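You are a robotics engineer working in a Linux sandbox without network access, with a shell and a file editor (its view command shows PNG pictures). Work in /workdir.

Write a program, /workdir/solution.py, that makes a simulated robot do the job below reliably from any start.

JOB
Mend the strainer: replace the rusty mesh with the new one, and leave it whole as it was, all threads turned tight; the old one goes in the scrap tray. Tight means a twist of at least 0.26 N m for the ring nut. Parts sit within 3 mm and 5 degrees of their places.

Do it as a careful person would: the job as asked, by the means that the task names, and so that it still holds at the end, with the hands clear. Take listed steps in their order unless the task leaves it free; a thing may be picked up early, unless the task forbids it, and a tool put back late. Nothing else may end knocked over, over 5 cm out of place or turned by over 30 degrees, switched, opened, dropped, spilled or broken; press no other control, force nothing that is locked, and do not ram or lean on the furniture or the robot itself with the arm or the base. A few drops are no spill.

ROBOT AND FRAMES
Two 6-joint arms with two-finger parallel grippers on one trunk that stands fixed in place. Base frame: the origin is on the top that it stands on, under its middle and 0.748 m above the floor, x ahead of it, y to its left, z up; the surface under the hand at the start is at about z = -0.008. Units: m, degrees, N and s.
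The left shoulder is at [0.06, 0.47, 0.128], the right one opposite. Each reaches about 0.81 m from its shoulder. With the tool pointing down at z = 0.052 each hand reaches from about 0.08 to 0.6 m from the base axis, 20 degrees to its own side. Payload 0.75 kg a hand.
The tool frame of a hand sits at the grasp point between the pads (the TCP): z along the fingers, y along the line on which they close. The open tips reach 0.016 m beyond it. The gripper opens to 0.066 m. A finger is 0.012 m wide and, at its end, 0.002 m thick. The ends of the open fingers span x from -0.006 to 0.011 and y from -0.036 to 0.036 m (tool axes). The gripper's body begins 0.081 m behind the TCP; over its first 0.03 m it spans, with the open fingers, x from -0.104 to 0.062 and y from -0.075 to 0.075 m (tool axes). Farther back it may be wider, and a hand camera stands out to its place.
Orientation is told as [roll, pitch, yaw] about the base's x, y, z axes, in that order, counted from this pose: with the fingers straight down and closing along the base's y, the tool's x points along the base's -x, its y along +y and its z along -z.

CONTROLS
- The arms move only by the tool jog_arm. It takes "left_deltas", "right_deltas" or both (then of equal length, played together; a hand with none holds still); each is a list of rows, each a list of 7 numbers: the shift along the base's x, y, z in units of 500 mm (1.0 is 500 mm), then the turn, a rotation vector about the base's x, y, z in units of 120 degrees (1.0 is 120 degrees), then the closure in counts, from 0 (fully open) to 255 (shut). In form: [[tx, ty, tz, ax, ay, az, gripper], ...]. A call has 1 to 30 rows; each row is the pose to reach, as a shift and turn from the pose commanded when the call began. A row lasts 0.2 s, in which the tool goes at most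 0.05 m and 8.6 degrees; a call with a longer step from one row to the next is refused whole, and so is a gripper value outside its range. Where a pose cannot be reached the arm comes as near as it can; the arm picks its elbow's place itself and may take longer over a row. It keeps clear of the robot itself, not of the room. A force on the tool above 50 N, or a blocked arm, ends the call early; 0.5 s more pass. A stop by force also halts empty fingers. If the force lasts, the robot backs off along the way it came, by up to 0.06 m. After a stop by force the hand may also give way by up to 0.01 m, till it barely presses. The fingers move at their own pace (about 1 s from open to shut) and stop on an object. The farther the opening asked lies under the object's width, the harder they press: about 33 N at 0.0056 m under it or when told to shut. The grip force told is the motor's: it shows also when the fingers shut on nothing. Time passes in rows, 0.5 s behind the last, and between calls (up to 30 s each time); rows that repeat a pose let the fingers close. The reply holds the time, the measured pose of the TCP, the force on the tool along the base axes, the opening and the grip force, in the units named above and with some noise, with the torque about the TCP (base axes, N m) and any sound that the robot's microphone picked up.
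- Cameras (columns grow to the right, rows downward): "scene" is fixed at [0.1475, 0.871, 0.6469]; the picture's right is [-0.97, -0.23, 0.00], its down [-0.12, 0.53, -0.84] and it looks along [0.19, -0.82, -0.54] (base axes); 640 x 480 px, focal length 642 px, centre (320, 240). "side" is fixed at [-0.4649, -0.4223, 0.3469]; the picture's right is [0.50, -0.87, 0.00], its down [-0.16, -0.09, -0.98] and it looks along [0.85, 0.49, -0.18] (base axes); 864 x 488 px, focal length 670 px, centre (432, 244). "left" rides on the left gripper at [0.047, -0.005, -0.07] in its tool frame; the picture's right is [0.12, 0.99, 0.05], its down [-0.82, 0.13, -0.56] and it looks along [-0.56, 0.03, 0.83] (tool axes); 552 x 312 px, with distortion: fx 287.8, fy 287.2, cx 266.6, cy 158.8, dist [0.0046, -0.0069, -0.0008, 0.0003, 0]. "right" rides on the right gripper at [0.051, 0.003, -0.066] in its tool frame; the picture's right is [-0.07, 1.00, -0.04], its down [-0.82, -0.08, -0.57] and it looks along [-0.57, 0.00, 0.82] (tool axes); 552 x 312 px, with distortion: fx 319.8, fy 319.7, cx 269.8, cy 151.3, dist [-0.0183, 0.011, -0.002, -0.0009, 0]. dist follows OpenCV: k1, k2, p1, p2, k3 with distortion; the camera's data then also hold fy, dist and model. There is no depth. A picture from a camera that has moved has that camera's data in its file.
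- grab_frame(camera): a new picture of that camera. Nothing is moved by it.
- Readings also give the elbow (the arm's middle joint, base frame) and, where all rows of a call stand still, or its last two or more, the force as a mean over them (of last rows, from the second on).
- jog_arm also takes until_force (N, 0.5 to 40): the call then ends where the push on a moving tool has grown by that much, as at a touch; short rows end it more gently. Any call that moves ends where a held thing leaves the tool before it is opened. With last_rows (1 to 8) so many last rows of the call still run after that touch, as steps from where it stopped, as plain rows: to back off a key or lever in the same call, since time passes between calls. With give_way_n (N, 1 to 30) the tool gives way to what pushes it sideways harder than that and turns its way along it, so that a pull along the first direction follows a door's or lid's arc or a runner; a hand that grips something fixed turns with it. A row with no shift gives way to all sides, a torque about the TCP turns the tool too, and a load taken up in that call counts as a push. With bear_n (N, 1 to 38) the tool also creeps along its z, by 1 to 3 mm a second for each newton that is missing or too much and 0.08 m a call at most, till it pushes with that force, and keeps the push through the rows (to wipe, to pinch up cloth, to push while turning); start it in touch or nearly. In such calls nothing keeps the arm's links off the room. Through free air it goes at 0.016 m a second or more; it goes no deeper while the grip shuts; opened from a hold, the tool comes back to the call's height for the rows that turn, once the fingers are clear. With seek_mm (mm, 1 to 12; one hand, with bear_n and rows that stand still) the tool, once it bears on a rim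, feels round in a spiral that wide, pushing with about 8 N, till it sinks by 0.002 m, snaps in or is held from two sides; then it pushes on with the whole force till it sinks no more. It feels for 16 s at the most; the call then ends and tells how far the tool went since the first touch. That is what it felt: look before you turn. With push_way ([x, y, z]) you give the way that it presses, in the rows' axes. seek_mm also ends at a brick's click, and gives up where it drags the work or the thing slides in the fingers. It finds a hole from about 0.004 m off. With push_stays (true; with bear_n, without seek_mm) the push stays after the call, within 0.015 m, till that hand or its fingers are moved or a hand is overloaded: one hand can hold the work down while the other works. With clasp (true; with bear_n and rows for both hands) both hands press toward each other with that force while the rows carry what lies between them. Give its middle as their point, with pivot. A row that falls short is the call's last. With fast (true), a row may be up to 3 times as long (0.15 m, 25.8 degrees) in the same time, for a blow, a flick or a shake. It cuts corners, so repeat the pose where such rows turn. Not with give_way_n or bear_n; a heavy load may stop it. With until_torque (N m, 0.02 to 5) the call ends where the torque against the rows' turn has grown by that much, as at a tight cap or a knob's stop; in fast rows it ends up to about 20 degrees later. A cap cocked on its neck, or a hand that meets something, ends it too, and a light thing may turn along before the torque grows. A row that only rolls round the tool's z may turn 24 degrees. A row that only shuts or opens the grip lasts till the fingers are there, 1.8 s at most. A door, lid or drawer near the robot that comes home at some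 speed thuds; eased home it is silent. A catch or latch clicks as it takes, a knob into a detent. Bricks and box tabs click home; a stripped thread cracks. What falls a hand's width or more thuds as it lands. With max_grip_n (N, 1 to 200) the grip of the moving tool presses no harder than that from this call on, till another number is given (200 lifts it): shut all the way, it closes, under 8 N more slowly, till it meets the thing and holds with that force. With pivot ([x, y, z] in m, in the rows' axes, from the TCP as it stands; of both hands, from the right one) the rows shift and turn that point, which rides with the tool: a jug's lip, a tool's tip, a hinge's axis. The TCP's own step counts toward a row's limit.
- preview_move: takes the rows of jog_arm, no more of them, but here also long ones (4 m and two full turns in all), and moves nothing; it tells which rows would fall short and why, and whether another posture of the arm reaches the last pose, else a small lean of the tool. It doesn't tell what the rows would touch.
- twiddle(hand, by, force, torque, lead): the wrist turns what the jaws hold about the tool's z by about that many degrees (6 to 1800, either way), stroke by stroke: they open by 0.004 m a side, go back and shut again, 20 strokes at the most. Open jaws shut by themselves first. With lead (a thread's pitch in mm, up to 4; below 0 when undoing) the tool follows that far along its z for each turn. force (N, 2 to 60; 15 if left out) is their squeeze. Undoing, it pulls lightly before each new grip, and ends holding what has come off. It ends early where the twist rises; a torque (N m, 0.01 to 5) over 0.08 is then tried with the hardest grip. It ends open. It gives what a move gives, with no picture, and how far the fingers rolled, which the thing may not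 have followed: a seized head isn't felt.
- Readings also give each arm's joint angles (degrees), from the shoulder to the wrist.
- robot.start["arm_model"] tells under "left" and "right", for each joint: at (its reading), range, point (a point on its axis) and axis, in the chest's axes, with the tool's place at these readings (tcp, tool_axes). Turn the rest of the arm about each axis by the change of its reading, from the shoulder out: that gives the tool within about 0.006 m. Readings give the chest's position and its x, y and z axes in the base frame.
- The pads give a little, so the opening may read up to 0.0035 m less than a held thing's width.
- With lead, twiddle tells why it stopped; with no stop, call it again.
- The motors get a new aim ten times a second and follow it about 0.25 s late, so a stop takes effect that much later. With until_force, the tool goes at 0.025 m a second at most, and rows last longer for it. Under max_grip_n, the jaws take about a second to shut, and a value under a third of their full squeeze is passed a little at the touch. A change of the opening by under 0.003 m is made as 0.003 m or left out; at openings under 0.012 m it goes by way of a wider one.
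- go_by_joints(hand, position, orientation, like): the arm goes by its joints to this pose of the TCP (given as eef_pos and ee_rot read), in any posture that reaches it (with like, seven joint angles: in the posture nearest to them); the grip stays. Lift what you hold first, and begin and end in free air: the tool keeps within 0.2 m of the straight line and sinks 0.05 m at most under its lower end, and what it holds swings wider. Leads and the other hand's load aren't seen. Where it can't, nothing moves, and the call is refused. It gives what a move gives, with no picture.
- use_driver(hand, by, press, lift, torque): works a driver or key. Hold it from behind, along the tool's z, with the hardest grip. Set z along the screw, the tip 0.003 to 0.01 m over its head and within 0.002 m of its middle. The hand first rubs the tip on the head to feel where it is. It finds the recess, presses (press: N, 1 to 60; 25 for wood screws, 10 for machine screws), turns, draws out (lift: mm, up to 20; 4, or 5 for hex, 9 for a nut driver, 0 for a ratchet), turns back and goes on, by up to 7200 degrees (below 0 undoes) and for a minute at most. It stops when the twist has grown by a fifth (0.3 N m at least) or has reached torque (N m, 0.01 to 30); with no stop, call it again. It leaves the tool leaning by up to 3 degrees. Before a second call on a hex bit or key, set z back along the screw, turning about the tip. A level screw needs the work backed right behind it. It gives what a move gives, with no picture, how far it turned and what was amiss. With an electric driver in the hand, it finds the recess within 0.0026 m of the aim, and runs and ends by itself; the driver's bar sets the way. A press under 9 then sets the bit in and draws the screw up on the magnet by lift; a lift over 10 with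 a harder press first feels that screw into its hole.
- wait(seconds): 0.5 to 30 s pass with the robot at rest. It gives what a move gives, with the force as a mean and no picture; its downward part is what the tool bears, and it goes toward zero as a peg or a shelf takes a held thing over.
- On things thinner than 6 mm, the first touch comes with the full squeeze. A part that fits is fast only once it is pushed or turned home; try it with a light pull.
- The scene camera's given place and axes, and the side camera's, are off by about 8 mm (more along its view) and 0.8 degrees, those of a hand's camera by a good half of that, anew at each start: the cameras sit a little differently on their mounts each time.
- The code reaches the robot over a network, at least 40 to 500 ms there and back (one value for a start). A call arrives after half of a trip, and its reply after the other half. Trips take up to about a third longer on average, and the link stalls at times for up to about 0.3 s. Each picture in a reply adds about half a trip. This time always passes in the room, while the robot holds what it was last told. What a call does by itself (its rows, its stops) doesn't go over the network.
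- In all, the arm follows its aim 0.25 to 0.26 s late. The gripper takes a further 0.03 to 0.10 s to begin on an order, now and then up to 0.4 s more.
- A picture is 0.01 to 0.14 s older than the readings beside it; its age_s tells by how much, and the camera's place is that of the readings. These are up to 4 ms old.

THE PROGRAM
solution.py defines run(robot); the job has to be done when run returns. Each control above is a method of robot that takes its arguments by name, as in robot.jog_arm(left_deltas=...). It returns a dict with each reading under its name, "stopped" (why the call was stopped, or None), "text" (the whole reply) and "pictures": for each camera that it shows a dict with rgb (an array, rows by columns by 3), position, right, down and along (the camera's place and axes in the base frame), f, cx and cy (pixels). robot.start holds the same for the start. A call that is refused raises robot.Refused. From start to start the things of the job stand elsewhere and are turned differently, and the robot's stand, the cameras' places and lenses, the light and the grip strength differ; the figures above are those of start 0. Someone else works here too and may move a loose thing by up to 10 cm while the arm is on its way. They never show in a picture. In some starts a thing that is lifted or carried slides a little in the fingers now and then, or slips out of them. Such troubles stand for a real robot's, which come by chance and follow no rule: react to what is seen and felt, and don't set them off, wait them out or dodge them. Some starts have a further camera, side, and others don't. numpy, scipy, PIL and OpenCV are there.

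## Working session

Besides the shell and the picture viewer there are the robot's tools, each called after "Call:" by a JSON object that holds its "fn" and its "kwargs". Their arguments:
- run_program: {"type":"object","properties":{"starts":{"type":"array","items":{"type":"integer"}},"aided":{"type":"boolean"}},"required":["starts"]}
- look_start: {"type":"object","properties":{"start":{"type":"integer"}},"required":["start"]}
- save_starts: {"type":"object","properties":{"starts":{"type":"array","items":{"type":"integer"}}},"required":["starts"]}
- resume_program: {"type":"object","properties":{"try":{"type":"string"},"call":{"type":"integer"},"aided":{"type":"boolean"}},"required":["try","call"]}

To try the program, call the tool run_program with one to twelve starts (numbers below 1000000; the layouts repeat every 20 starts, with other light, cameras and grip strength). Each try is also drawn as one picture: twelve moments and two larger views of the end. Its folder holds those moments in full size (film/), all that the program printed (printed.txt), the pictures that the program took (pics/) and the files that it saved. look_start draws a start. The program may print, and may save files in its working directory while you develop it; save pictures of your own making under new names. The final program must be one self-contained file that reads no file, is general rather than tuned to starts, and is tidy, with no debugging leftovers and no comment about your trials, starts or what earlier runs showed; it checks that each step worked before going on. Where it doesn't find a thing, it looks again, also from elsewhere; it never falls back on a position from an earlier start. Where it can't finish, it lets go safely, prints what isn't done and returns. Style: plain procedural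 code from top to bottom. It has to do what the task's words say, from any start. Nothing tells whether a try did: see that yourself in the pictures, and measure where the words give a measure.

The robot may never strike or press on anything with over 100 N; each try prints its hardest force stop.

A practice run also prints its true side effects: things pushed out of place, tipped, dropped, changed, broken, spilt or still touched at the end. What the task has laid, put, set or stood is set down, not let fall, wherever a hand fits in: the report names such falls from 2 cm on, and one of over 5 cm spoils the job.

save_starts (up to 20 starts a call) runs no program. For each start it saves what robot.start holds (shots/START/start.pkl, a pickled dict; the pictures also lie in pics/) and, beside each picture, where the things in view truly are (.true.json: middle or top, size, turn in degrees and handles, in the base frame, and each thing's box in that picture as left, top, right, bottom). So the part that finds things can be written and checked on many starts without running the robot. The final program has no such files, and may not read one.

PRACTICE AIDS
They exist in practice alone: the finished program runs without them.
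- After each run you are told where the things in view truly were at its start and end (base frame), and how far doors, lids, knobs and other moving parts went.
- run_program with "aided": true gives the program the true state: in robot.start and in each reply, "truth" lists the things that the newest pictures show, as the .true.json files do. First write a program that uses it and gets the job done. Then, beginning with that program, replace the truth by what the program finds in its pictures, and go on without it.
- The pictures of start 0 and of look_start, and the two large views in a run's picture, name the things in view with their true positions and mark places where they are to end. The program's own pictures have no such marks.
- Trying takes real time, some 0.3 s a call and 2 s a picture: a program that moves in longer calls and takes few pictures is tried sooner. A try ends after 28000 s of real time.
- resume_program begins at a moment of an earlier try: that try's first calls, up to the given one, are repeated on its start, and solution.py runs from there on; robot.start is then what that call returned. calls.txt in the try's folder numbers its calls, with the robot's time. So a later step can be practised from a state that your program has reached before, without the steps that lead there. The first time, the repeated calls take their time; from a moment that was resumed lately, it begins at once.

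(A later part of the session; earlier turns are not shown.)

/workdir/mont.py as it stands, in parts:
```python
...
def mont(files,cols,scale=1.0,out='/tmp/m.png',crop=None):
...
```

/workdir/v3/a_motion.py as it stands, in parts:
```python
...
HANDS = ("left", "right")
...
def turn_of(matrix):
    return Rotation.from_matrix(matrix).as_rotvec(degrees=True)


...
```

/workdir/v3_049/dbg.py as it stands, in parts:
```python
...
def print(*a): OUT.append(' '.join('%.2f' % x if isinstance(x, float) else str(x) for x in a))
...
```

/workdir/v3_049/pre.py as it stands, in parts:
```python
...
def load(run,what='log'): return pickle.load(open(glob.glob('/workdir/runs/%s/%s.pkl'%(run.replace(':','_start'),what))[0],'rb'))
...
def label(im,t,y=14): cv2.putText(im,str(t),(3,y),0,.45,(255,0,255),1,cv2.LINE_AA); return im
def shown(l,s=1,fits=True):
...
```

Call:
{"fn": "run_program", "kwargs": {"starts": [312,329,332,349,352,320,322,323,324,326,328,330], "aided": true}}

```text
start 312: the program ran to its end; ended at 1017 s after 877 calls; force stops 0; side effects: none; picture: runs/050_start312/film.png
truly, at the start (base frame, m): new mesh middle [0.013, -0.094, 0.009], turned -102.0 degrees; swirl plug middle [0.158, 0.03, 0.109], turned -101.0 degrees; strainer bowl middle [0.158, 0.03, 0.103], turned -101.0 degrees; ring nut middle [0.158, 0.03, 0.062], turned -101.0 degrees; drain knob middle [0.158, 0.03, 0.146], turned -101.0 degrees; rusty mesh middle [0.158, 0.03, 0.079], turned -101.0 degrees; scrap top [0.233, -0.163, 0.009], turned 79.0 degrees; scrap tray middle [0.233, -0.163, 0.016], turned 79.0 degrees; strainer head middle [0.158, 0.03, 0.035], turned -101.0 degrees; strainer board middle [0.222, 0.017, 0.001], turned -101.0 degrees; teal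 t-shirt middle [0.471, -0.208, 0.029], its own corners (two of the hem, then the upper outer ends) [[0.549, -0.218, -0.001], [0.477, -0.213, -0.002], [0.441, -0.102, -0.002], [0.51, -0.294, -0.002]], the middle of its top edge [0.392, -0.17, 0.002], 20% lying open; strainer leaflet middle [0.553, 0.122, 0.13], turned -101.0 degrees; folded teal t-shirt middle [0.381, -0.48, 0.032], turned 80.0 degrees; folded teal t-shirt middle [0.381, -0.474, 0.011], turned 78.0 degrees; linen tray middle [0.381, -0.477, 0.003], turned 79.0 degrees
truly, at the end (base frame, m): new mesh middle [0.16, 0.038, 0.079], turned 64.0 degrees; swirl plug middle [0.16, 0.037, 0.109], turned -112.0 degrees; strainer bowl middle [0.16, 0.037, 0.103], turned -95.0 degrees; ring nut middle [0.16, 0.037, 0.062], turned -31.0 degrees; drain knob middle [0.16, 0.037, 0.146], turned -97.0 degrees; rusty mesh middle [0.227, -0.166, 0.037], turned 170.0 degrees; scrap top [0.232, -0.162, 0.009], turned 79.0 degrees; scrap tray middle [0.232, -0.162, 0.016], turned 79.0 degrees; folded teal t-shirt middle [0.381, -0.48, 0.032], turned 80.0 degrees; folded teal t-shirt middle [0.381, -0.474, 0.011], turned 78.0 degrees; linen tray middle [0.381, -0.477, 0.003], turned 79.0 degrees; teal t-shirt middle [0.471, -0.208, 0.029], its own corners (two of the hem, then the upper outer ends) [[0.549, -0.218, -0.001], [0.477, -0.213, -0.002], [0.441, -0.102, -0.002], [0.51, -0.294, -0.002]], the middle of its top edge [0.392, -0.17, 0.002], 20% lying open; strainer head middle [0.16, 0.037, 0.035], turned -98.0 degrees; strainer board middle [0.221, 0.019, 0.001], turned -101.0 degrees; strainer leaflet middle [0.553, 0.122, 0.13], turned -101.0 degrees
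 steps 11 t 1016.7 L 163 M 714

start 329: the program ran to its end; ended at 992 s after 783 calls; force stops 0; side effects: none; picture: runs/050_start329/film.png
truly, at the start (base frame, m): new mesh middle [0.045, -0.105, 0.01], turned 79.0 degrees; swirl plug middle [0.21, 0.035, 0.11], turned -97.0 degrees; strainer bowl middle [0.21, 0.035, 0.103], turned -97.0 degrees; ring nut middle [0.21, 0.035, 0.062], turned -97.0 degrees; drain knob middle [0.21, 0.035, 0.147], turned -97.0 degrees; rusty mesh middle [0.21, 0.035, 0.079], turned -97.0 degrees; scrap top [0.235, -0.152, 0.01], turned 161.0 degrees; strainer head middle [0.21, 0.035, 0.036], turned -97.0 degrees; scrap tray middle [0.235, -0.152, 0.017], turned 161.0 degrees; strainer board middle [0.265, 0.021, 0.002], turned -103.0 degrees; teal t-shirt middle [0.505, -0.214, 0.03], its own corners (two of the hem, then the upper outer ends) [[0.583, -0.227, -0.001], [0.511, -0.219, -0.001], [0.479, -0.107, -0.001], [0.541, -0.301, -0.001]], the middle of its top edge [0.428, -0.172, 0.003], 20% lying open; strainer leaflet middle [0.582, 0.117, 0.13], turned -99.0 degrees; folded teal t-shirt middle [0.405, -0.482, 0.033], turned 78.0 degrees; folded teal t-shirt middle [0.405, -0.476, 0.012], turned 76.0 degrees; linen tray middle [0.405, -0.479, 0.004], turned 77.0 degrees
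truly, at the end (base frame, m): new mesh middle [0.201, 0.049, 0.079], turned -16.0 degrees; swirl plug middle [0.202, 0.048, 0.11], turned -102.0 degrees; strainer bowl middle [0.202, 0.049, 0.103], turned -104.0 degrees; ring nut middle [0.202, 0.049, 0.062], turned -47.0 degrees; drain knob middle [0.202, 0.049, 0.147], turned -104.0 degrees; rusty mesh middle [0.236, -0.145, 0.037], turned 150.0 degrees; scrap top [0.235, -0.151, 0.01], turned 161.0 degrees; scrap tray middle [0.235, -0.151, 0.017], turned 161.0 degrees; folded teal t-shirt middle [0.405, -0.482, 0.033], turned 78.0 degrees; folded teal t-shirt middle [0.405, -0.476, 0.012], turned 76.0 degrees; linen tray middle [0.405, -0.479, 0.004], turned 77.0 degrees; strainer head middle [0.202, 0.049, 0.036], turned -103.0 degrees; teal t-shirt middle [0.505, -0.214, 0.03], its own corners (two of the hem, then the upper outer ends) [[0.583, -0.227, -0.001], [0.511, -0.219, -0.001], [0.479, -0.107, -0.001], [0.541, -0.301, -0.001]], the middle of its top edge [0.428, -0.172, 0.003], 20% lying open; strainer board middle [0.265, 0.022, 0.002], turned -103.0 degrees
 steps 11 t 991.9 L 144 M 639

start 332: the program ran to its end; ended at 1199 s after 777 calls; force stops 0; side effects: none; picture: runs/050_start332/film.png
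truly, at the start (base frame, m): new mesh middle [0.012, -0.093, 0.009], turned -100.0 degrees; swirl plug middle [0.158, 0.03, 0.109], turned -101.0 degrees; strainer bowl middle [0.158, 0.03, 0.103], turned -101.0 degrees; ring nut middle [0.158, 0.03, 0.062], turned -101.0 degrees; drain knob middle [0.158, 0.03, 0.146], turned -101.0 degrees; rusty mesh middle [0.158, 0.03, 0.079], turned -101.0 degrees; scrap top [0.233, -0.163, 0.009], turned 79.0 degrees; scrap tray middle [0.233, -0.163, 0.016], turned 79.0 degrees; teal t-shirt middle [0.471, -0.208, 0.029], its own corners (two of the hem, then the upper outer ends) [[0.549, -0.218, -0.001], [0.477, -0.213, -0.002], [0.441, -0.102, -0.002], [0.51, -0.294, -0.002]], the middle of its top edge [0.392, -0.17, 0.002], 20% lying open; strainer head middle [0.158, 0.03, 0.035], turned -101.0 degrees; strainer board middle [0.222, 0.017, 0.001], turned -101.0 degrees; strainer leaflet middle [0.553, 0.122, 0.13], turned -101.0 degrees; folded teal t-shirt middle [0.381, -0.48, 0.032], turned 80.0 degrees; folded teal t-shirt middle [0.381, -0.474, 0.011], turned 78.0 degrees; linen tray middle [0.381, -0.477, 0.003], turned 79.0 degrees
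truly, at the end (base frame, m): new mesh middle [0.16, 0.039, 0.079], turned 53.0 degrees; swirl plug middle [0.16, 0.038, 0.109], turned -99.0 degrees; strainer bowl middle [0.16, 0.039, 0.103], turned -98.0 degrees; ring nut middle [0.16, 0.039, 0.062], turned -62.0 degrees; drain knob middle [0.16, 0.039, 0.146], turned -98.0 degrees; rusty mesh middle [0.233, -0.156, 0.037], turned 156.0 degrees; scrap top [0.233, -0.162, 0.009], turned 79.0 degrees; scrap tray middle [0.233, -0.162, 0.016], turned 79.0 degrees; folded teal t-shirt middle [0.381, -0.48, 0.032], turned 80.0 degrees; folded teal t-shirt middle [0.381, -0.474, 0.011], turned 78.0 degrees; linen tray middle [0.381, -0.477, 0.003], turned 79.0 degrees; teal t-shirt middle [0.471, -0.208, 0.029], its own corners (two of the hem, then the upper outer ends) [[0.549, -0.218, -0.001], [0.477, -0.213, -0.002], [0.441, -0.102, -0.002], [0.51, -0.294, -0.002]], the middle of its top edge [0.392, -0.17, 0.002], 20% lying open; strainer head middle [0.16, 0.039, 0.035], turned -98.0 degrees; strainer board middle [0.222, 0.018, 0.001], turned -101.0 degrees; strainer leaflet middle [0.553, 0.122, 0.13], turned -101.0 degrees
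 steps 11 t 1198.8 L 140 M 637

start 349: the program ran to its end; ended at 303 s after 166 calls; force stops 0; side effects: none; picture: runs/050_start349/film.png
truly, at the start (base frame, m): new mesh middle [0.043, -0.105, 0.01], turned 80.0 degrees; swirl plug middle [0.21, 0.035, 0.11], turned -97.0 degrees; strainer bowl middle [0.21, 0.035, 0.103], turned -97.0 degrees; ring nut middle [0.21, 0.035, 0.062], turned -97.0 degrees; drain knob middle [0.21, 0.035, 0.147], turned -97.0 degrees; rusty mesh middle [0.21, 0.035, 0.079], turned -97.0 degrees; scrap top [0.235, -0.152, 0.01], turned 161.0 degrees; scrap tray middle [0.235, -0.152, 0.017], turned 161.0 degrees; strainer head middle [0.21, 0.035, 0.036], turned -97.0 degrees; strainer board middle [0.265, 0.021, 0.002], turned -103.0 degrees; strainer leaflet middle [0.582, 0.117, 0.13], turned -99.0 degrees; teal t-shirt middle [0.505, -0.213, 0.03], its own corners (two of the hem, then the upper outer ends) [[0.583, -0.227, -0.001], [0.511, -0.218, -0.001], [0.479, -0.106, -0.001], [0.541, -0.301, -0.001]], the middle of its top edge [0.428, -0.172, 0.003], 20% lying open
truly, at the end (base frame, m): new mesh middle [0.135, -0.036, 0.018], turned -109.0 degrees; swirl plug middle [0.21, 0.035, 0.11], turned -97.0 degrees; strainer bowl middle [0.21, 0.035, 0.103], turned -97.0 degrees; ring nut middle [0.21, 0.035, 0.062], turned -97.0 degrees; drain knob middle [0.21, 0.035, 0.147], turned -97.0 degrees; rusty mesh middle [0.21, 0.035, 0.079], turned -97.0 degrees; scrap top [0.235, -0.152, 0.01], turned 161.0 degrees; scrap tray middle [0.235, -0.152, 0.017], turned 161.0 degrees; folded teal t-shirt middle [0.405, -0.482, 0.033], turned 78.0 degrees; folded teal t-shirt middle [0.405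, -0.476, 0.012], turned 76.0 degrees; linen tray middle [0.406, -0.479, 0.004], turned 77.0 degrees; strainer head middle [0.21, 0.035, 0.036], turned -97.0 degrees; teal t-shirt middle [0.505, -0.213, 0.03], its own corners (two of the hem, then the upper outer ends) [[0.583, -0.227, -0.001], [0.511, -0.218, -0.001], [0.479, -0.106, -0.001], [0.541, -0.301, -0.001]], the middle of its top edge [0.428, -0.172, 0.003], 20% lying open; strainer board middle [0.265, 0.021, 0.002], turned -103.0 degrees
Trouble: the right arm was stopped: stopped in row 9 (right hand): the held thing left the tool; the commanded pose is now the measured one.
Trouble: the hand does not get at the lying new mesh.
Trouble: the hand does not get at the lying new mesh.
Trouble: the hand does not get at the lying new mesh.
Trouble: the hand does not get at the lying new mesh.
Trouble: the hand does not get at the lying new mesh.
Not done: find the parts.
Not done: open the strainer.
Not done: draw the plug.
Not done: take the old mesh out.
Not done: put the old mesh in the tray.
Not done: fit the new mesh.
Not done: fit the plug.
Not done: press the plug home.
Not done: fit the bowl.
Not done: tighten the ring nut. steps 2 t 303.1 L 55 M 105

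start 352: the program ran to its end; ended at 1120 s after 792 calls; force stops 0; side effects: none; picture: runs/050_start352/film.png
truly, at the start (base frame, m): new mesh middle [0.013, -0.093, 0.009], turned -100.0 degrees; swirl plug middle [0.158, 0.03, 0.109], turned -101.0 degrees; strainer bowl middle [0.158, 0.03, 0.103], turned -101.0 degrees; ring nut middle [0.158, 0.03, 0.062], turned -101.0 degrees; drain knob middle [0.158, 0.03, 0.146], turned -101.0 degrees; rusty mesh middle [0.158, 0.03, 0.079], turned -101.0 degrees; scrap top [0.233, -0.163, 0.009], turned 79.0 degrees; scrap tray middle [0.233, -0.163, 0.016], turned 79.0 degrees; strainer head middle [0.158, 0.03, 0.035], turned -101.0 degrees; teal t-shirt middle [0.471, -0.208, 0.029], its own corners (two of the hem, then the upper outer ends) [[0.549, -0.218, -0.001], [0.477, -0.213, -0.002], [0.441, -0.102, -0.002], [0.51, -0.294, -0.002]], the middle of its top edge [0.392, -0.17, 0.002], 20% lying open; strainer board middle [0.222, 0.017, 0.001], turned -101.0 degrees; strainer leaflet middle [0.553, 0.122, 0.13], turned -101.0 degrees; folded teal t-shirt middle [0.381, -0.48, 0.032], turned 80.0 degrees; folded teal t-shirt middle [0.381, -0.474, 0.011], turned 78.0 degrees; linen tray middle [0.381, -0.477, 0.003], turned 79.0 degrees
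truly, at the end (base frame, m): new mesh middle [0.158, 0.039, 0.079], turned 61.0 degrees; swirl plug middle [0.158, 0.038, 0.109], turned -105.0 degrees; strainer bowl middle [0.159, 0.038, 0.103], turned -105.0 degrees; ring nut middle [0.159, 0.038, 0.062], turned -53.0 degrees; drain knob middle [0.159, 0.038, 0.146], turned -105.0 degrees; rusty mesh middle [0.23, -0.162, 0.037], turned 154.0 degrees; scrap top [0.233, -0.163, 0.009], turned 79.0 degrees; scrap tray middle [0.233, -0.163, 0.016], turned 79.0 degrees; folded teal t-shirt middle [0.381, -0.48, 0.032], turned 80.0 degrees; folded teal t-shirt middle [0.381, -0.474, 0.011], turned 78.0 degrees; linen tray middle [0.381, -0.477, 0.003], turned 79.0 degrees; teal t-shirt middle [0.471, -0.208, 0.029], its own corners (two of the hem, then the upper outer ends) [[0.549, -0.218, -0.001], [0.477, -0.213, -0.002], [0.441, -0.102, -0.002], [0.51, -0.294, -0.002]], the middle of its top edge [0.392, -0.17, 0.002], 20% lying open; strainer head middle [0.159, 0.038, 0.035], turned -101.0 degrees; strainer board middle [0.222, 0.018, 0.001], turned -101.0 degrees; strainer leaflet middle [0.553, 0.122, 0.13], turned -101.0 degrees
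 steps 11 t 1119.5 L 146 M 646

start 320: the program ran to its end; ended at 882 s after 764 calls; force stops 0; side effects: none; picture: runs/050_start320/film.png
truly, at the start (base frame, m): new mesh middle [0.179, -0.057, 0.028], turned 170.0 degrees; swirl plug middle [0.251, 0.028, 0.104], turned -91.0 degrees; strainer bowl middle [0.251, 0.028, 0.098], turned -91.0 degrees; ring nut middle [0.251, 0.028, 0.057], turned -91.0 degrees; drain knob middle [0.251, 0.028, 0.142], turned -91.0 degrees; rusty mesh middle [0.251, 0.028, 0.074], turned -91.0 degrees; scrap top [0.351, -0.157, 0.004], turned 83.0 degrees; scrap tray middle [0.351, -0.157, 0.011], turned 83.0 degrees; strainer head middle [0.251, 0.028, 0.03], turned -91.0 degrees; strainer board middle [0.312, 0.033, -0.004], turned -95.0 degrees; strainer leaflet middle [0.627, 0.222, 0.125], turned -100.0 degrees; teal t-shirt middle [0.581, -0.168, 0.024], its own corners (two of the hem, then the upper outer ends) [[0.66, -0.171, -0.006], [0.587, -0.172, -0.006], [0.541, -0.065, -0.007], [0.628, -0.249, -0.007]], the middle of its top edge [0.499, -0.137, -0.003], 20% lying open; folded teal t-shirt middle [0.517, -0.446, 0.028], turned 85.0 degrees; folded teal t-shirt middle [0.516, -0.441, 0.006], turned 84.0 degrees; linen tray middle [0.517, -0.443, -0.002], turned 85.0 degrees
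truly, at the end (base frame, m): new mesh middle [0.251, 0.033, 0.074], turned 107.0 degrees; swirl plug middle [0.25, 0.033, 0.104], turned -93.0 degrees; strainer bowl middle [0.25, 0.033, 0.098], turned -89.0 degrees; ring nut middle [0.251, 0.033, 0.057], turned -37.0 degrees; drain knob middle [0.25, 0.033, 0.142], turned -89.0 degrees; rusty mesh middle [0.346, -0.153, 0.032], turned 133.0 degrees; scrap top [0.351, -0.157, 0.004], turned 83.0 degrees; scrap tray middle [0.351, -0.157, 0.011], turned 83.0 degrees; strainer head middle [0.251, 0.033, 0.03], turned -90.0 degrees; strainer board middle [0.312, 0.034, -0.004], turned -96.0 degrees; folded teal t-shirt middle [0.517, -0.446, 0.028], turned 85.0 degrees; folded teal t-shirt middle [0.516, -0.441, 0.006], turned 84.0 degrees; linen tray middle [0.517, -0.443, -0.002], turned 85.0 degrees
 steps 11 t 882.1 L 128 M 636

start 322: the program ran to its end; ended at 909 s after 791 calls; force stops 0; side effects: none; picture: runs/050_start322/film.png
truly, at the start (base frame, m): new mesh middle [0.145, 0.042, 0.03], turned 1.0 degrees; swirl plug middle [0.199, -0.047, 0.106], turned -109.0 degrees; strainer bowl middle [0.199, -0.047, 0.1], turned -109.0 degrees; ring nut middle [0.199, -0.047, 0.059], turned -109.0 degrees; drain knob middle [0.199, -0.047, 0.143], turned -109.0 degrees; rusty mesh middle [0.199, -0.047, 0.076], turned -109.0 degrees; scrap top [0.24, -0.184, 0.006], turned 173.0 degrees; strainer head middle [0.199, -0.047, 0.032], turned -109.0 degrees; strainer board middle [0.263, -0.032, -0.002], turned -100.0 degrees; teal t-shirt middle [0.516, -0.253, 0.026], its own corners (two of the hem, then the upper outer ends) [[0.595, -0.262, -0.004], [0.522, -0.258, -0.004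], [0.484, -0.148, -0.005], [0.556, -0.338, -0.005]], the middle of its top edge [0.437, -0.216, -0.001], 20% lying open; scrap tray middle [0.24, -0.184, 0.013], turned 173.0 degrees; folded teal t-shirt middle [0.43, -0.526, 0.029], turned 81.0 degrees; folded teal t-shirt middle [0.43, -0.52, 0.008], turned 79.0 degrees; linen tray middle [0.431, -0.523, 0.0], turned 80.0 degrees; strainer leaflet middle [0.582, 0.11, 0.127], turned -103.0 degrees
truly, at the end (base frame, m): new mesh middle [0.195, -0.053, 0.076], turned -128.0 degrees; swirl plug middle [0.195, -0.053, 0.106], turned -112.0 degrees; strainer bowl middle [0.196, -0.053, 0.1], turned -140.0 degrees; ring nut middle [0.196, -0.053, 0.059], turned -104.0 degrees; drain knob middle [0.196, -0.053, 0.143], turned -140.0 degrees; rusty mesh middle [0.241, -0.184, 0.034], turned 72.0 degrees; scrap top [0.239, -0.185, 0.006], turned 173.0 degrees; scrap tray middle [0.239, -0.185, 0.013], turned 173.0 degrees; strainer head middle [0.196, -0.053, 0.032], turned -110.0 degrees; folded teal t-shirt middle [0.43, -0.526, 0.029], turned 81.0 degrees; folded teal t-shirt middle [0.43, -0.52, 0.008], turned 79.0 degrees; teal t-shirt middle [0.516, -0.253, 0.026], its own corners (two of the hem, then the upper outer ends) [[0.595, -0.262, -0.004], [0.522, -0.258, -0.004], [0.484, -0.148, -0.005], [0.556, -0.338, -0.005]], the middle of its top edge [0.437, -0.216, -0.001], 20% lying open; strainer board middle [0.263, -0.032, -0.002], turned -100.0 degrees; linen tray middle [0.431, -0.523, 0.0], turned 80.0 degrees
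 steps 11 t 908.6 L 139 M 652

start 323: the program ran to its end; ended at 1093 s after 731 calls; force stops 0; side effects: none; picture: runs/050_start323/film.png
truly, at the start (base frame, m): new mesh middle [0.17, 0.067, 0.029], turned 51.0 degrees; swirl plug middle [0.259, 0.061, 0.105], turned -91.0 degrees; strainer bowl middle [0.259, 0.061, 0.099], turned -91.0 degrees; ring nut middle [0.259, 0.061, 0.057], turned -91.0 degrees; drain knob middle [0.259, 0.061, 0.142], turned -91.0 degrees; rusty mesh middle [0.259, 0.061, 0.075], turned -91.0 degrees; scrap top [0.374, -0.094, 0.005], turned -16.0 degrees; strainer head middle [0.259, 0.061, 0.031], turned -91.0 degrees; scrap tray middle [0.374, -0.094, 0.012], turned -16.0 degrees; strainer board middle [0.316, 0.061, -0.003], turned -85.0 degrees; strainer leaflet middle [0.59, 0.322, 0.126], turned -78.0 degrees; teal t-shirt middle [0.617, -0.088, 0.025], its own corners (two of the hem, then the upper outer ends) [[0.696, -0.076, -0.006], [0.625, -0.091, -0.006], [0.56, 0.006, -0.006], [0.679, -0.16, -0.006]], the middle of its top edge [0.532, -0.072, -0.002], 20% lying open
truly, at the end (base frame, m): new mesh middle [0.261, 0.072, 0.075], turned 103.0 degrees; swirl plug middle [0.261, 0.071, 0.105], turned -91.0 degrees; strainer bowl middle [0.261, 0.071, 0.099], turned -89.0 degrees; ring nut middle [0.261, 0.071, 0.057], turned -51.0 degrees; drain knob middle [0.261, 0.071, 0.142], turned -89.0 degrees; rusty mesh middle [0.383, -0.093, 0.033], turned 134.0 degrees; scrap top [0.375, -0.092, 0.005], turned -16.0 degrees; strainer head middle [0.261, 0.071, 0.031], turned -90.0 degrees; scrap tray middle [0.375, -0.092, 0.012], turned -16.0 degrees; strainer board middle [0.317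, 0.062, -0.003], turned -85.0 degrees; strainer leaflet middle [0.59, 0.322, 0.126], turned -78.0 degrees
 steps 11 t 1092.9 L 126 M 605

start 324: the program ran to its end; ended at 278 s after 195 calls; force stops 0; side effects: none; picture: runs/050_start324/film.png
truly, at the start (base frame, m): new mesh middle [0.171, -0.18, 0.028], turned -144.0 degrees; swirl plug middle [0.239, 0.008, 0.104], turned -105.0 degrees; strainer bowl middle [0.239, 0.008, 0.098], turned -105.0 degrees; ring nut middle [0.239, 0.008, 0.057], turned -105.0 degrees; drain knob middle [0.239, 0.008, 0.141], turned -105.0 degrees; rusty mesh middle [0.239, 0.008, 0.074], turned -105.0 degrees; scrap top [0.287, -0.153, 0.004], turned 2.0 degrees; strainer head middle [0.239, 0.008, 0.03], turned -105.0 degrees; scrap tray middle [0.287, -0.153, 0.011], turned 2.0 degrees; strainer board middle [0.302, 0.014, -0.004], turned -96.0 degrees; teal t-shirt middle [0.568, -0.19, 0.024], its own corners (two of the hem, then the upper outer ends) [[0.647, -0.194, -0.006], [0.575, -0.194, -0.007], [0.53, -0.087, -0.007], [0.614, -0.272, -0.007]], the middle of its top edge [0.487, -0.158, -0.003], 20% lying open; strainer leaflet middle [0.616, 0.18, 0.125], turned -93.0 degrees; folded teal t-shirt middle [0.501, -0.468, 0.027], turned 85.0 degrees; folded teal t-shirt middle [0.5, -0.462, 0.006], turned 83.0 degrees; linen tray middle [0.501, -0.465, -0.002], turned 84.0 degrees
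truly, at the end (base frame, m): new mesh middle [0.171, -0.18, 0.028], turned -144.0 degrees; swirl plug middle [0.239, 0.008, 0.104], turned -105.0 degrees; strainer bowl middle [0.239, 0.008, 0.098], turned -105.0 degrees; ring nut middle [0.239, 0.008, 0.057], turned -105.0 degrees; drain knob middle [0.239, 0.008, 0.141], turned -105.0 degrees; rusty mesh middle [0.239, 0.008, 0.074], turned -105.0 degrees; scrap top [0.287, -0.153, 0.004], turned 2.0 degrees; scrap tray middle [0.287, -0.153, 0.011], turned 2.0 degrees; folded teal t-shirt middle [0.501, -0.468, 0.027], turned 85.0 degrees; strainer head middle [0.239, 0.008, 0.03], turned -105.0 degrees; folded teal t-shirt middle [0.5, -0.462, 0.006], turned 83.0 degrees; linen tray middle [0.501, -0.465, -0.002], turned 84.0 degrees; strainer board middle [0.302, 0.014, -0.004], turned -96.0 degrees; teal t-shirt middle [0.568, -0.19, 0.024], its own corners (two of the hem, then the upper outer ends) [[0.647, -0.194, -0.006], [0.575, -0.194, -0.007], [0.53, -0.087, -0.007], [0.614, -0.272, -0.007]], the middle of its top edge [0.487, -0.158, -0.003], 20% lying open
Trouble: the hand did not meet the knob.
Trouble: the hand did not meet the knob.
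Trouble: the hand did not meet the knob.
Trouble: the hand did not meet the knob.
Trouble: the hand did not meet the knob.
Trouble: the hand did not meet the knob.
Not done: open the strainer.
Not done: draw the plug.
Not done: take the old mesh out.
Not done: put the old mesh in the tray.
Not done: fit the new mesh.
Not done: fit the plug.
Not done: press the plug home.
Not done: fit the bowl.
Not done: tighten the ring nut. steps 3 t 278.2 L 43 M 146

start 326: the program ran to its end; ended at 834 s after 707 calls; force stops 0; side effects: none; picture: runs/050_start326/film.png
truly, at the start (base frame, m): new mesh middle [0.178, -0.024, 0.031], turned -104.0 degrees; swirl plug middle [0.236, 0.073, 0.107], turned -76.0 degrees; strainer bowl middle [0.236, 0.073, 0.101], turned -76.0 degrees; ring nut middle [0.236, 0.073, 0.06], turned -76.0 degrees; drain knob middle [0.236, 0.073, 0.145], turned -76.0 degrees; rusty mesh middle [0.236, 0.073, 0.077], turned -76.0 degrees; scrap top [0.267, -0.151, 0.007], turned 50.0 degrees; scrap tray middle [0.267, -0.151, 0.014], turned 50.0 degrees; strainer head middle [0.236, 0.073, 0.033], turned -76.0 degrees; strainer board middle [0.292, 0.062, -0.001], turned -90.0 degrees; strainer leaflet middle [0.592, 0.289, 0.128], turned -93.0 degrees; teal t-shirt middle [0.58, -0.11, 0.027], its own corners (two of the hem, then the upper outer ends) [[0.659, -0.105, -0.003], [0.587, -0.114, -0.003], [0.53, -0.012, -0.004], [0.636, -0.186, -0.004]], the middle of its top edge [0.496, -0.088, 0.0], 20% lying open
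truly, at the end (base frame, m): new mesh middle [0.229, 0.082, 0.077], turned -114.0 degrees; swirl plug middle [0.229, 0.081, 0.107], turned -46.0 degrees; strainer bowl middle [0.229, 0.081, 0.101], turned -69.0 degrees; ring nut middle [0.229, 0.081, 0.06], turned -11.0 degrees; drain knob middle [0.229, 0.081, 0.145], turned -69.0 degrees; rusty mesh middle [0.272, -0.146, 0.035], turned 152.0 degrees; scrap top [0.267, -0.15, 0.007], turned 50.0 degrees; scrap tray middle [0.267, -0.15, 0.014], turned 50.0 degrees; strainer head middle [0.229, 0.081, 0.033], turned -84.0 degrees; strainer board middle [0.292, 0.063, -0.001], turned -90.0 degrees; folded teal t-shirt middle [0.546, -0.394, 0.03], turned 91.0 degrees; folded teal t-shirt middle [0.544, -0.389, 0.009], turned 90.0 degrees; strainer leaflet middle [0.592, 0.289, 0.128], turned -93.0 degrees; linen tray middle [0.546, -0.391, 0.001], turned 90.0 degrees
Trouble: the left arm was stopped: stopped in row 6 (left hand): the held thing left the tool; the commanded pose is now the measured one. steps 11 t 833.9 L 133 M 573

start 328: the program ran to its end; ended at 751 s after 647 calls; force stops 0; side effects: none; picture: runs/050_start328/film.png
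truly, at the start (base frame, m): new mesh middle [0.106, -0.172, 0.03], turned 66.0 degrees; swirl plug middle [0.171, -0.037, 0.107], turned -83.0 degrees; strainer bowl middle [0.171, -0.037, 0.1], turned -83.0 degrees; ring nut middle [0.171, -0.037, 0.059], turned -83.0 degrees; drain knob middle [0.171, -0.037, 0.144], turned -83.0 degrees; rusty mesh middle [0.171, -0.037, 0.076], turned -83.0 degrees; scrap top [0.24, -0.212, 0.007], turned -80.0 degrees; scrap tray middle [0.24, -0.212, 0.014], turned -80.0 degrees; strainer leaflet middle [0.511, 0.221, 0.127], turned -88.0 degrees; folded teal t-shirt middle [0.536, -0.446, 0.03], turned 97.0 degrees; folded teal t-shirt middle [0.534, -0.441, 0.009], turned 96.0 degrees; teal t-shirt middle [0.541, -0.16, 0.027], its own corners (two of the hem, then the upper outer ends) [[0.619, -0.147, -0.004], [0.548, -0.163, -0.004], [0.481, -0.068, -0.004], [0.604, -0.231, -0.004]], the middle of its top edge [0.455, -0.147, 0.0], 20% lying open; linen tray middle [0.536, -0.443, 0.001], turned 96.0 degrees; strainer head middle [0.171, -0.037, 0.033], turned -83.0 degrees; strainer board middle [0.236, -0.02, -0.001], turned -84.0 degrees
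truly, at the end (base frame, m): new mesh middle [0.171, -0.047, 0.076], turned -17.0 degrees; swirl plug middle [0.171, -0.048, 0.107], turned -110.0 degrees; strainer bowl middle [0.171, -0.047, 0.1], turned -93.0 degrees; ring nut middle [0.171, -0.047, 0.059], turned -33.0 degrees; drain knob middle [0.171, -0.047, 0.144], turned -93.0 degrees; rusty mesh middle [0.234, -0.203, 0.034], turned 147.0 degrees; scrap top [0.24, -0.213, 0.007], turned -80.0 degrees; scrap tray middle [0.24, -0.213, 0.014], turned -80.0 degrees; strainer leaflet middle [0.511, 0.221, 0.127], turned -88.0 degrees; strainer head middle [0.171, -0.047, 0.033], turned -92.0 degrees; strainer board middle [0.236, -0.02, -0.001], turned -83.0 degrees; folded teal t-shirt middle [0.536, -0.446, 0.03], turned 97.0 degrees; folded teal t-shirt middle [0.534, -0.441, 0.009], turned 96.0 degrees; linen tray middle [0.536, -0.443, 0.001], turned 96.0 degrees; teal t-shirt middle [0.541, -0.16, 0.027], its own corners (two of the hem, then the upper outer ends) [[0.619, -0.147, -0.004], [0.548, -0.163, -0.004], [0.481, -0.068, -0.004], [0.604, -0.231, -0.004]], the middle of its top edge [0.455, -0.147, 0.0], 20% lying open
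 steps 11 t 751.1 L 123 M 524

start 330: the program ran to its end; ended at 1012 s after 633 calls; force stops 0; side effects: none; picture: runs/050_start330/film.png
truly, at the start (base frame, m): new mesh middle [0.241, -0.088, 0.026], turned 146.0 degrees; swirl plug middle [0.22, 0.069, 0.102], turned -92.0 degrees; strainer bowl middle [0.22, 0.069, 0.096], turned -92.0 degrees; ring nut middle [0.22, 0.069, 0.054], turned -92.0 degrees; drain knob middle [0.22, 0.069, 0.139], turned -92.0 degrees; rusty mesh middle [0.22, 0.069, 0.072], turned -92.0 degrees; scrap top [0.351, -0.09, 0.002], turned -129.0 degrees; scrap tray middle [0.351, -0.09, 0.009], turned -129.0 degrees; strainer head middle [0.22, 0.069, 0.028], turned -92.0 degrees; strainer board middle [0.274, 0.079, -0.006], turned -82.0 degrees; strainer leaflet middle [0.512, 0.371, 0.123], turned -78.0 degrees; teal t-shirt middle [0.583, -0.054, 0.022], its own corners (two of the hem, then the upper outer ends) [[0.661, -0.038, -0.009], [0.59, -0.056, -0.009], [0.52, 0.037, -0.009], [0.648, -0.122, -0.009]], the middle of its top edge [0.496, -0.043, -0.005], 20% lying open
truly, at the end (base frame, m): new mesh middle [0.211, 0.081, 0.072], turned -155.0 degrees; swirl plug middle [0.211, 0.081, 0.102], turned -102.0 degrees; strainer bowl middle [0.211, 0.081, 0.096], turned -103.0 degrees; ring nut middle [0.211, 0.081, 0.054], turned -44.0 degrees; drain knob middle [0.211, 0.081, 0.139], turned -103.0 degrees; rusty mesh middle [0.355, -0.082, 0.03], turned 141.0 degrees; scrap top [0.351, -0.088, 0.002], turned -129.0 degrees; strainer head middle [0.211, 0.081, 0.028], turned -102.0 degrees; strainer leaflet middle [0.512, 0.371, 0.123], turned -78.0 degrees; strainer board middle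 [0.274, 0.08, -0.006], turned -82.0 degrees; scrap tray middle [0.351, -0.088, 0.009], turned -129.0 degrees; folded teal t-shirt middle [0.586, -0.34, 0.025], turned 99.0 degrees; folded teal t-shirt middle [0.584, -0.335, 0.004], turned 97.0 degrees
 steps 11 t 1011.4 L 115 M 518
```

```bash
cd /workdir; cut -c1-200 runs/050_start349/out.txt | head -24; grep -A6 -B3 '!!' runs/050_start326/out.txt | cut -c1-200; python3 - <<'E'
exec(open('/workdir/v3/pre.py').read())
for r in ('050:349','050:326'):
    M=load(r,'moves'); L=load(r)
    for i,m in enumerate(M):
        if m['stopped']:
            for k in range(i-3,i+2): m=M[k]; print(r,k,m['t'],m['by'][-60:],m['p'],m['w'],m['F'],m['heard'],m['foot'])
            print([j for j,l in enumerate(L) if i-3<=l['move']<=i+8])
E
python3 tr.py 050:324 12 36 | cut -c1-420
```

```text
#0 survey t 0.00 L 0 M 0
skew left 1.80 [69.8 21.6 -0.2] [-0.5  2.2  0.2]
skew right -4.28 [ 71.8 -20.   -1.1] [-1.4 -5.4  1.7]
confirm [  42.5 -102.8   10.1] 0.22 0.08 False (array([  41.7, -102.7,    5.5]), np.float64(0.3611764640451592), np.float64(0.3390801365569453), np.False_)
lying new mesh [  41.7 -102.7    5.5] 170.15 35 0
   !! 106.10 right survey/find_standing/take_lying/glide stopped in row 9 (right hand): the held thing left the tool; the commanded pose is now the measured one None
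Trouble: the right arm was stopped: stopped in row 9 (right hand): the held thing left the tool; the commanded pose is now the measured one.
skew left 0.27 [74.7 21.  -3.6] [0.1 0.4 0.4]
skew right -0.03 [ 72.1 -21.   -0.2] [ 0.1 -0.1  1.5]
confirm [138.6 -26.8  10.5] 0.18 0.06 False (array([134. , -33.5,  13.9]), np.float64(0.34034493704822577), np.float64(0.1892008418217301), np.False_)
lying new mesh [134.  -33.5  13.9] -18.56 5 23.15
Trouble: the hand does not get at the lying new mesh.
skew left -0.21 [73.2 24.1 -3. ] [ 0.2 -0.2  0.5]
skew right 0.17 [ 70.2 -19.2  -1.8] [0.  0.2 1.7]
confirm [135.1 -36.5  20.5] 0.43 0.39 False (array([132.2, -32.4,  14.6]), np.float64(0.31882586302580657), np.float64(0.28143457701915636), np.False_)
lying new mesh [132.2 -32.4  14.6] 341.03 5 22.41
Trouble: the hand does not get at the lying new mesh.
skew left 0.34 [71.9 21.8 -3.1] [-0.   0.5  0.9]
skew right -0.36 [ 74.4 -22.9   0.7] [-0.6 -0.3  1.9]
confirm [134.8 -35.9  19.5] 0.40 0.32 False (array([131.5, -31.6,  16.4]), np.float64(0.3196133408591012), np.float64(0.27312351718706923), np.False_)
lying new mesh [131.5 -31.6  16.4] 341.09 5 20.30
Trouble: the hand does not get at the lying new mesh.
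skew left -0.30 [74.4 22.9 -1.5] [ 0.5 -0.3  0.6]
skew right 0.32 [ 70.4 -23.6  -0.4] [0.  0.4 2. ]
seat new mesh [ 0.3  0.7 48.3]
gauge new mesh 0.42 True 0.64 0.94
#6 fit_part plug t 397.60 L 70 M 244
   !! 404.00 left fit_part/seat/find_head/gaze/travel/glide stopped in row 6 (left hand): the held thing left the tool; the commanded pose is now the measured one thud
Trouble: the left arm was stopped: stopped in row 6 (left hand): the held thing left the tool; the commanded pose is now the measured one.
confirm [136.5 295.2  11.6] 0.33 0.28 True (array([132.6, 294.2,  13.3]), np.float64(0.28936147689819336), np.float64(0.2177084748310825), np.True_)
SLID plug [-5.8  0.4  7.8]
gate plug [-0.2  0.1 98.9] 100.50
seat plug [ 0.4 -1.8 94.3]
gauge plug 0.34 True 0.21 2.40
050:349 33 100.5 survey/find_standing/take_lying/ease/nudge [  60.6 -113.1   17.6] 46.699999999999996 [2.9, 4.1, 5.3] None None
050:349 34 101.5 survey/find_standing/take_lying/ease/nudge [  60.1 -114.5   17.8] 47.0 [2.1, 3.9, 4.0] None None
050:349 35 102.9 survey/find_standing/take_lying/seize/grip/nudge [  58.4 -115.3   17.4] 24.0 [0.7, 1.9, 0.5] None None
050:349 36 106.1 survey/find_standing/take_lying/glide [  90.4 -134.3   67.3] 0.0 [-1.1, -0.6, -0.5] None [  44.6 -122.6   53.6]
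050:349 37 110.0 recover/grip/nudge [  90.5 -134.4   67.3] 66.0 [-1.0, -0.4, -0.6] None None
[19, 20, 21]
050:326 242 395.6 fit_part/seat/release/grip/nudge [231.5  81.6  94.5] 47.6 [1.2, 2.6, 0.3] None None
050:326 243 397.6 fit_part/seat/release/glide [230.5  80.4 137.1] 47.6 [-2.0, -6.7, -1.1] None None
050:326 244 401.8 fit_part/take_turn/withdraw/travel/glide [ 207.6 -330.3  245.1] 47.6 [1.4, 2.8, 2.6] None None
050:326 245 404.0 fit_part/seat/find_head/gaze/travel/glide [200.6 267.7 218.9] 0.0 [-0.2, -1.2, 0.8] thud [200.7 267.6 191.4]
050:326 246 407.9 recover/grip/nudge [200.7 267.8 218.9] 66.0 [0.4, -0.2, 0.1] None None
[69, 70, 71, 72, 73]

  L8 mesh 0.11 d1.9,-0.2,0.2 a-8.8,-56.3;
12 r gaze/travel/glide -108.4,-237.4,240.9 y73 F 1,4,1 w66.0   
  L9 mesh 0.37 d-0.2,-1.4,4.4 a0.5,-0.7;
13 r gaze/travel/glide -78.2,-205.3,133.0 y68 F -0,0,1 w66.0   
  L10 mesh 0.41 d-0.3,-0.6,4.2 a0.5,-0.0;
14 r withdraw/travel/glide -35.8,-332.4,244.7 y43 F -0,0,-3 w66.0   
15 l straddle/grip/nudge -23.6,318.1,236.4 y-44 F 1,-1,-0 w66.0   
16 l gaze/travel/glide -12.0,38.4,211.0 y-69 F -2,4,-2 w66.0   
  L11 head 0.32 d0.0,-0.0,-0.0 a0.0,0.0;
17 l come_over/travel/glide 0.2,-0.6,181.5 y-16 F -2,5,-2 w66.0   
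18 l come_over/travel/glide 0.1,-0.5,179.5 y-15 F 3,-6,2 w66.0   
  L12 head 0.38 d1.2,-3.0,1.0 a0.5,0.2;
19 l hover/settle/creep -0.1,0.6,180.8 y-16 F -2,4,-2 w66.0   
  L13 head 0.38 d0.6,-0.1,-0.4 a0.0,-0.1;
20 l hover/settle/glide -0.2,-0.2,124.4 y-15 F 1,-2,1 w66.0   
  L14 head 0.34 d-0.5,0.5,-0.0 a-0.0,0.1;
21 l hover/settle/glide 1.0,-1.2,85.1 y-15 F -1,-2,2 w66.0   
22 l hover/settle/creep -0.8,0.4,84.0 y-16 F 0,-1,1 w66.0   
  L15 head 0.33 d-0.1,-0.3,0.9 a0.0,-0.1;
23 l hover/settle/creep -0.4,0.7,85.2 y-16 F -2,4,-1 w66.0   
  L16 head 0.35 d0.2,0.2,-0.0 a-0.0,0.0;
24 l straddle/feel/creep 0.2,-0.7,83.8 y-15 F 1,-0,1 w66.0    | -0.2,0.4,82.1/1  | -0.1,0.7,78.3/2  | -1.0,0.4,76.7/-0  | -0.6,-0.2,76.2/1  | 0.5,-1.2,75.7/2  | 1.0,0.6,74.0/1  | 0.1,1.0,72.9/1  | -0.0,-0.2,72.1/-1  | -1.1,-0.5,69.9/1 
34 l recover/grip/nudge -1.1,-0.5,69.9 y-15 F 0,-1,1 w66.0   
35 l recover/glide -1.4,-0.2,181.4 y-16 F -2,4,-3 w66.0   
```

```bash
cd /workdir && python3 - <<'E'
exec(open('/workdir/v3/pre.py').read())
L=load('050:324'); L2=load('050:320'); L3=load('050:349')
for X in (L,L2):
    st=X[11]['state']
    for h in HANDS: print(h,st['told_mount'][h][0],st['mount'][h][0],turn_of(st['mount'][h][1]@st['told_mount'][h][1].T),st['head'][h],turn_of(st['lean'][h]))
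j=[j for j,l in enumerate(L2) if 'straddle/hover' in l['tag']][2]
mont([label(shown(l),l['tag'][-30:]) for l in (L[12],L[16],L2[j],L3[18],L3[19],L3[26])],3)
E
python3 tr.py 050:349 17 37 new | cut -c1-330
```

```text
left [ 49.1  -4.3 -70.1] [ 43.7  -4.6 -71.6] [-0.5 -0.3 -1.8] [232.2  10.4   9.4] [ 4.4 -0.3 -0. ]
right [ 52.2  -0.6 -64.9] [ 49.4  -3.9 -63.9] [ 0.2 -0.1 -0.1] [244.    1.6  -2.2] [-0.7 -3.2 -0. ]
left [ 46.3  -5.8 -67. ] [ 43.7  -9.  -68.3] [-0.  -0.2  0.1] [257.1  39.8  -2.3] [ 1.8 -3.6 -0. ]
right [ 42.7   9.6 -65.3] [ 37.4   9.1 -63.1] [0.  0.6 0.3] [255.6  22.9  -2.4] [ 0.6 -1.9 -0. ]

  L13 mesh 0.33 d0.3,6.2,0.6 a56.3,-8.6; T:mesh 43,-105 z-5 y80 t90
17 r gaze/travel/glide -69.3,-152.4,111.9 y-187 F 0,1,1 w66.0   
  L14 mesh 0.36 d-2.4,1.2,-1.9 a-56.2,9.8; T:mesh 43,-105 z-5 y80 t90
18 r take_lying/travel/glide -91.0,-171.4,89.8 y-190 F -0,1,1 w66.0   
19 r take_lying/travel/glide -92.5,-171.4,74.1 y-189 F 1,0,2 w66.0   
20 r take_lying/grip/nudge -92.6,-171.6,73.5 y-190 F 2,0,2 w48.0   
  L15 mesh 0.33 d-3.2,1.1,-1.7 a-56.0,10.4; T:mesh 43,-105 z-5 y80 t90
21 r take_lying/settle/glide -125.3,-163.6,53.9 y-190 F 2,1,2 w48.0   
  L16 mesh 0.34 d-1.7,0.2,-1.1 a-56.0,10.5; T:mesh 43,-105 z-5 y80 t90
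22 r take_lying/settle/glide -141.8,-153.5,35.0 y-190 F -0,0,2 w48.0   
23 r take_lying/settle/creep -141.6,-155.4,35.5 y-190 F -1,-0,2 w48.0   
  L17 mesh 0.38 d-0.4,-0.2,-0.0 a-56.1,10.2; T:mesh 43,-105 z-5 y80 t90
24 r take_lying/settle/glide -151.4,-150.8,25.8 y-190 F 0,-1,2 w48.0   
25 r take_lying/settle/creep -148.1,-151.1,26.1 y-190 F 0,1,2 w48.0   
  L18 mesh 0.36 d4.9,-1.6,2.0 a-56.1,10.0; T:mesh 43,-105 z-5 y80 t90
26 r take_lying/feel/creep -149.3,-151.5,24.1 y-190 F -0,0,1 w48.0    | -150.0,-151.6,21.0/2  | -148.7,-148.4,20.4/2  | -148.7,-149.4,18.6/3  | -148.7,-150.3,18.6/4  | -148.5,-150.5,18.4/12 
32 r take_lying/ease/nudge -148.6,-150.8,18.2 y-191 F 1,4,6 w46.7   
33 r take_lying/ease/nudge -148.9,-151.6,18.0 y-191 F 3,4,5 w46.7   
34 r take_lying/ease/nudge -149.4,-153.0,18.2 y-191 F 2,4,4 w47.0   
35 r seize/grip/nudge -151.1,-153.8,17.8 y-190 F 1,2,0 w24.0   
36 r find_standing/take_lying/glide -119.1,-172.8,67.7 y-190 F -1,-1,-0 w0.0 foot -164.9,-161.0,53.9  stopped in row 9 (right hand): the held thing left the tool; the commanded pose is now the measured one
```

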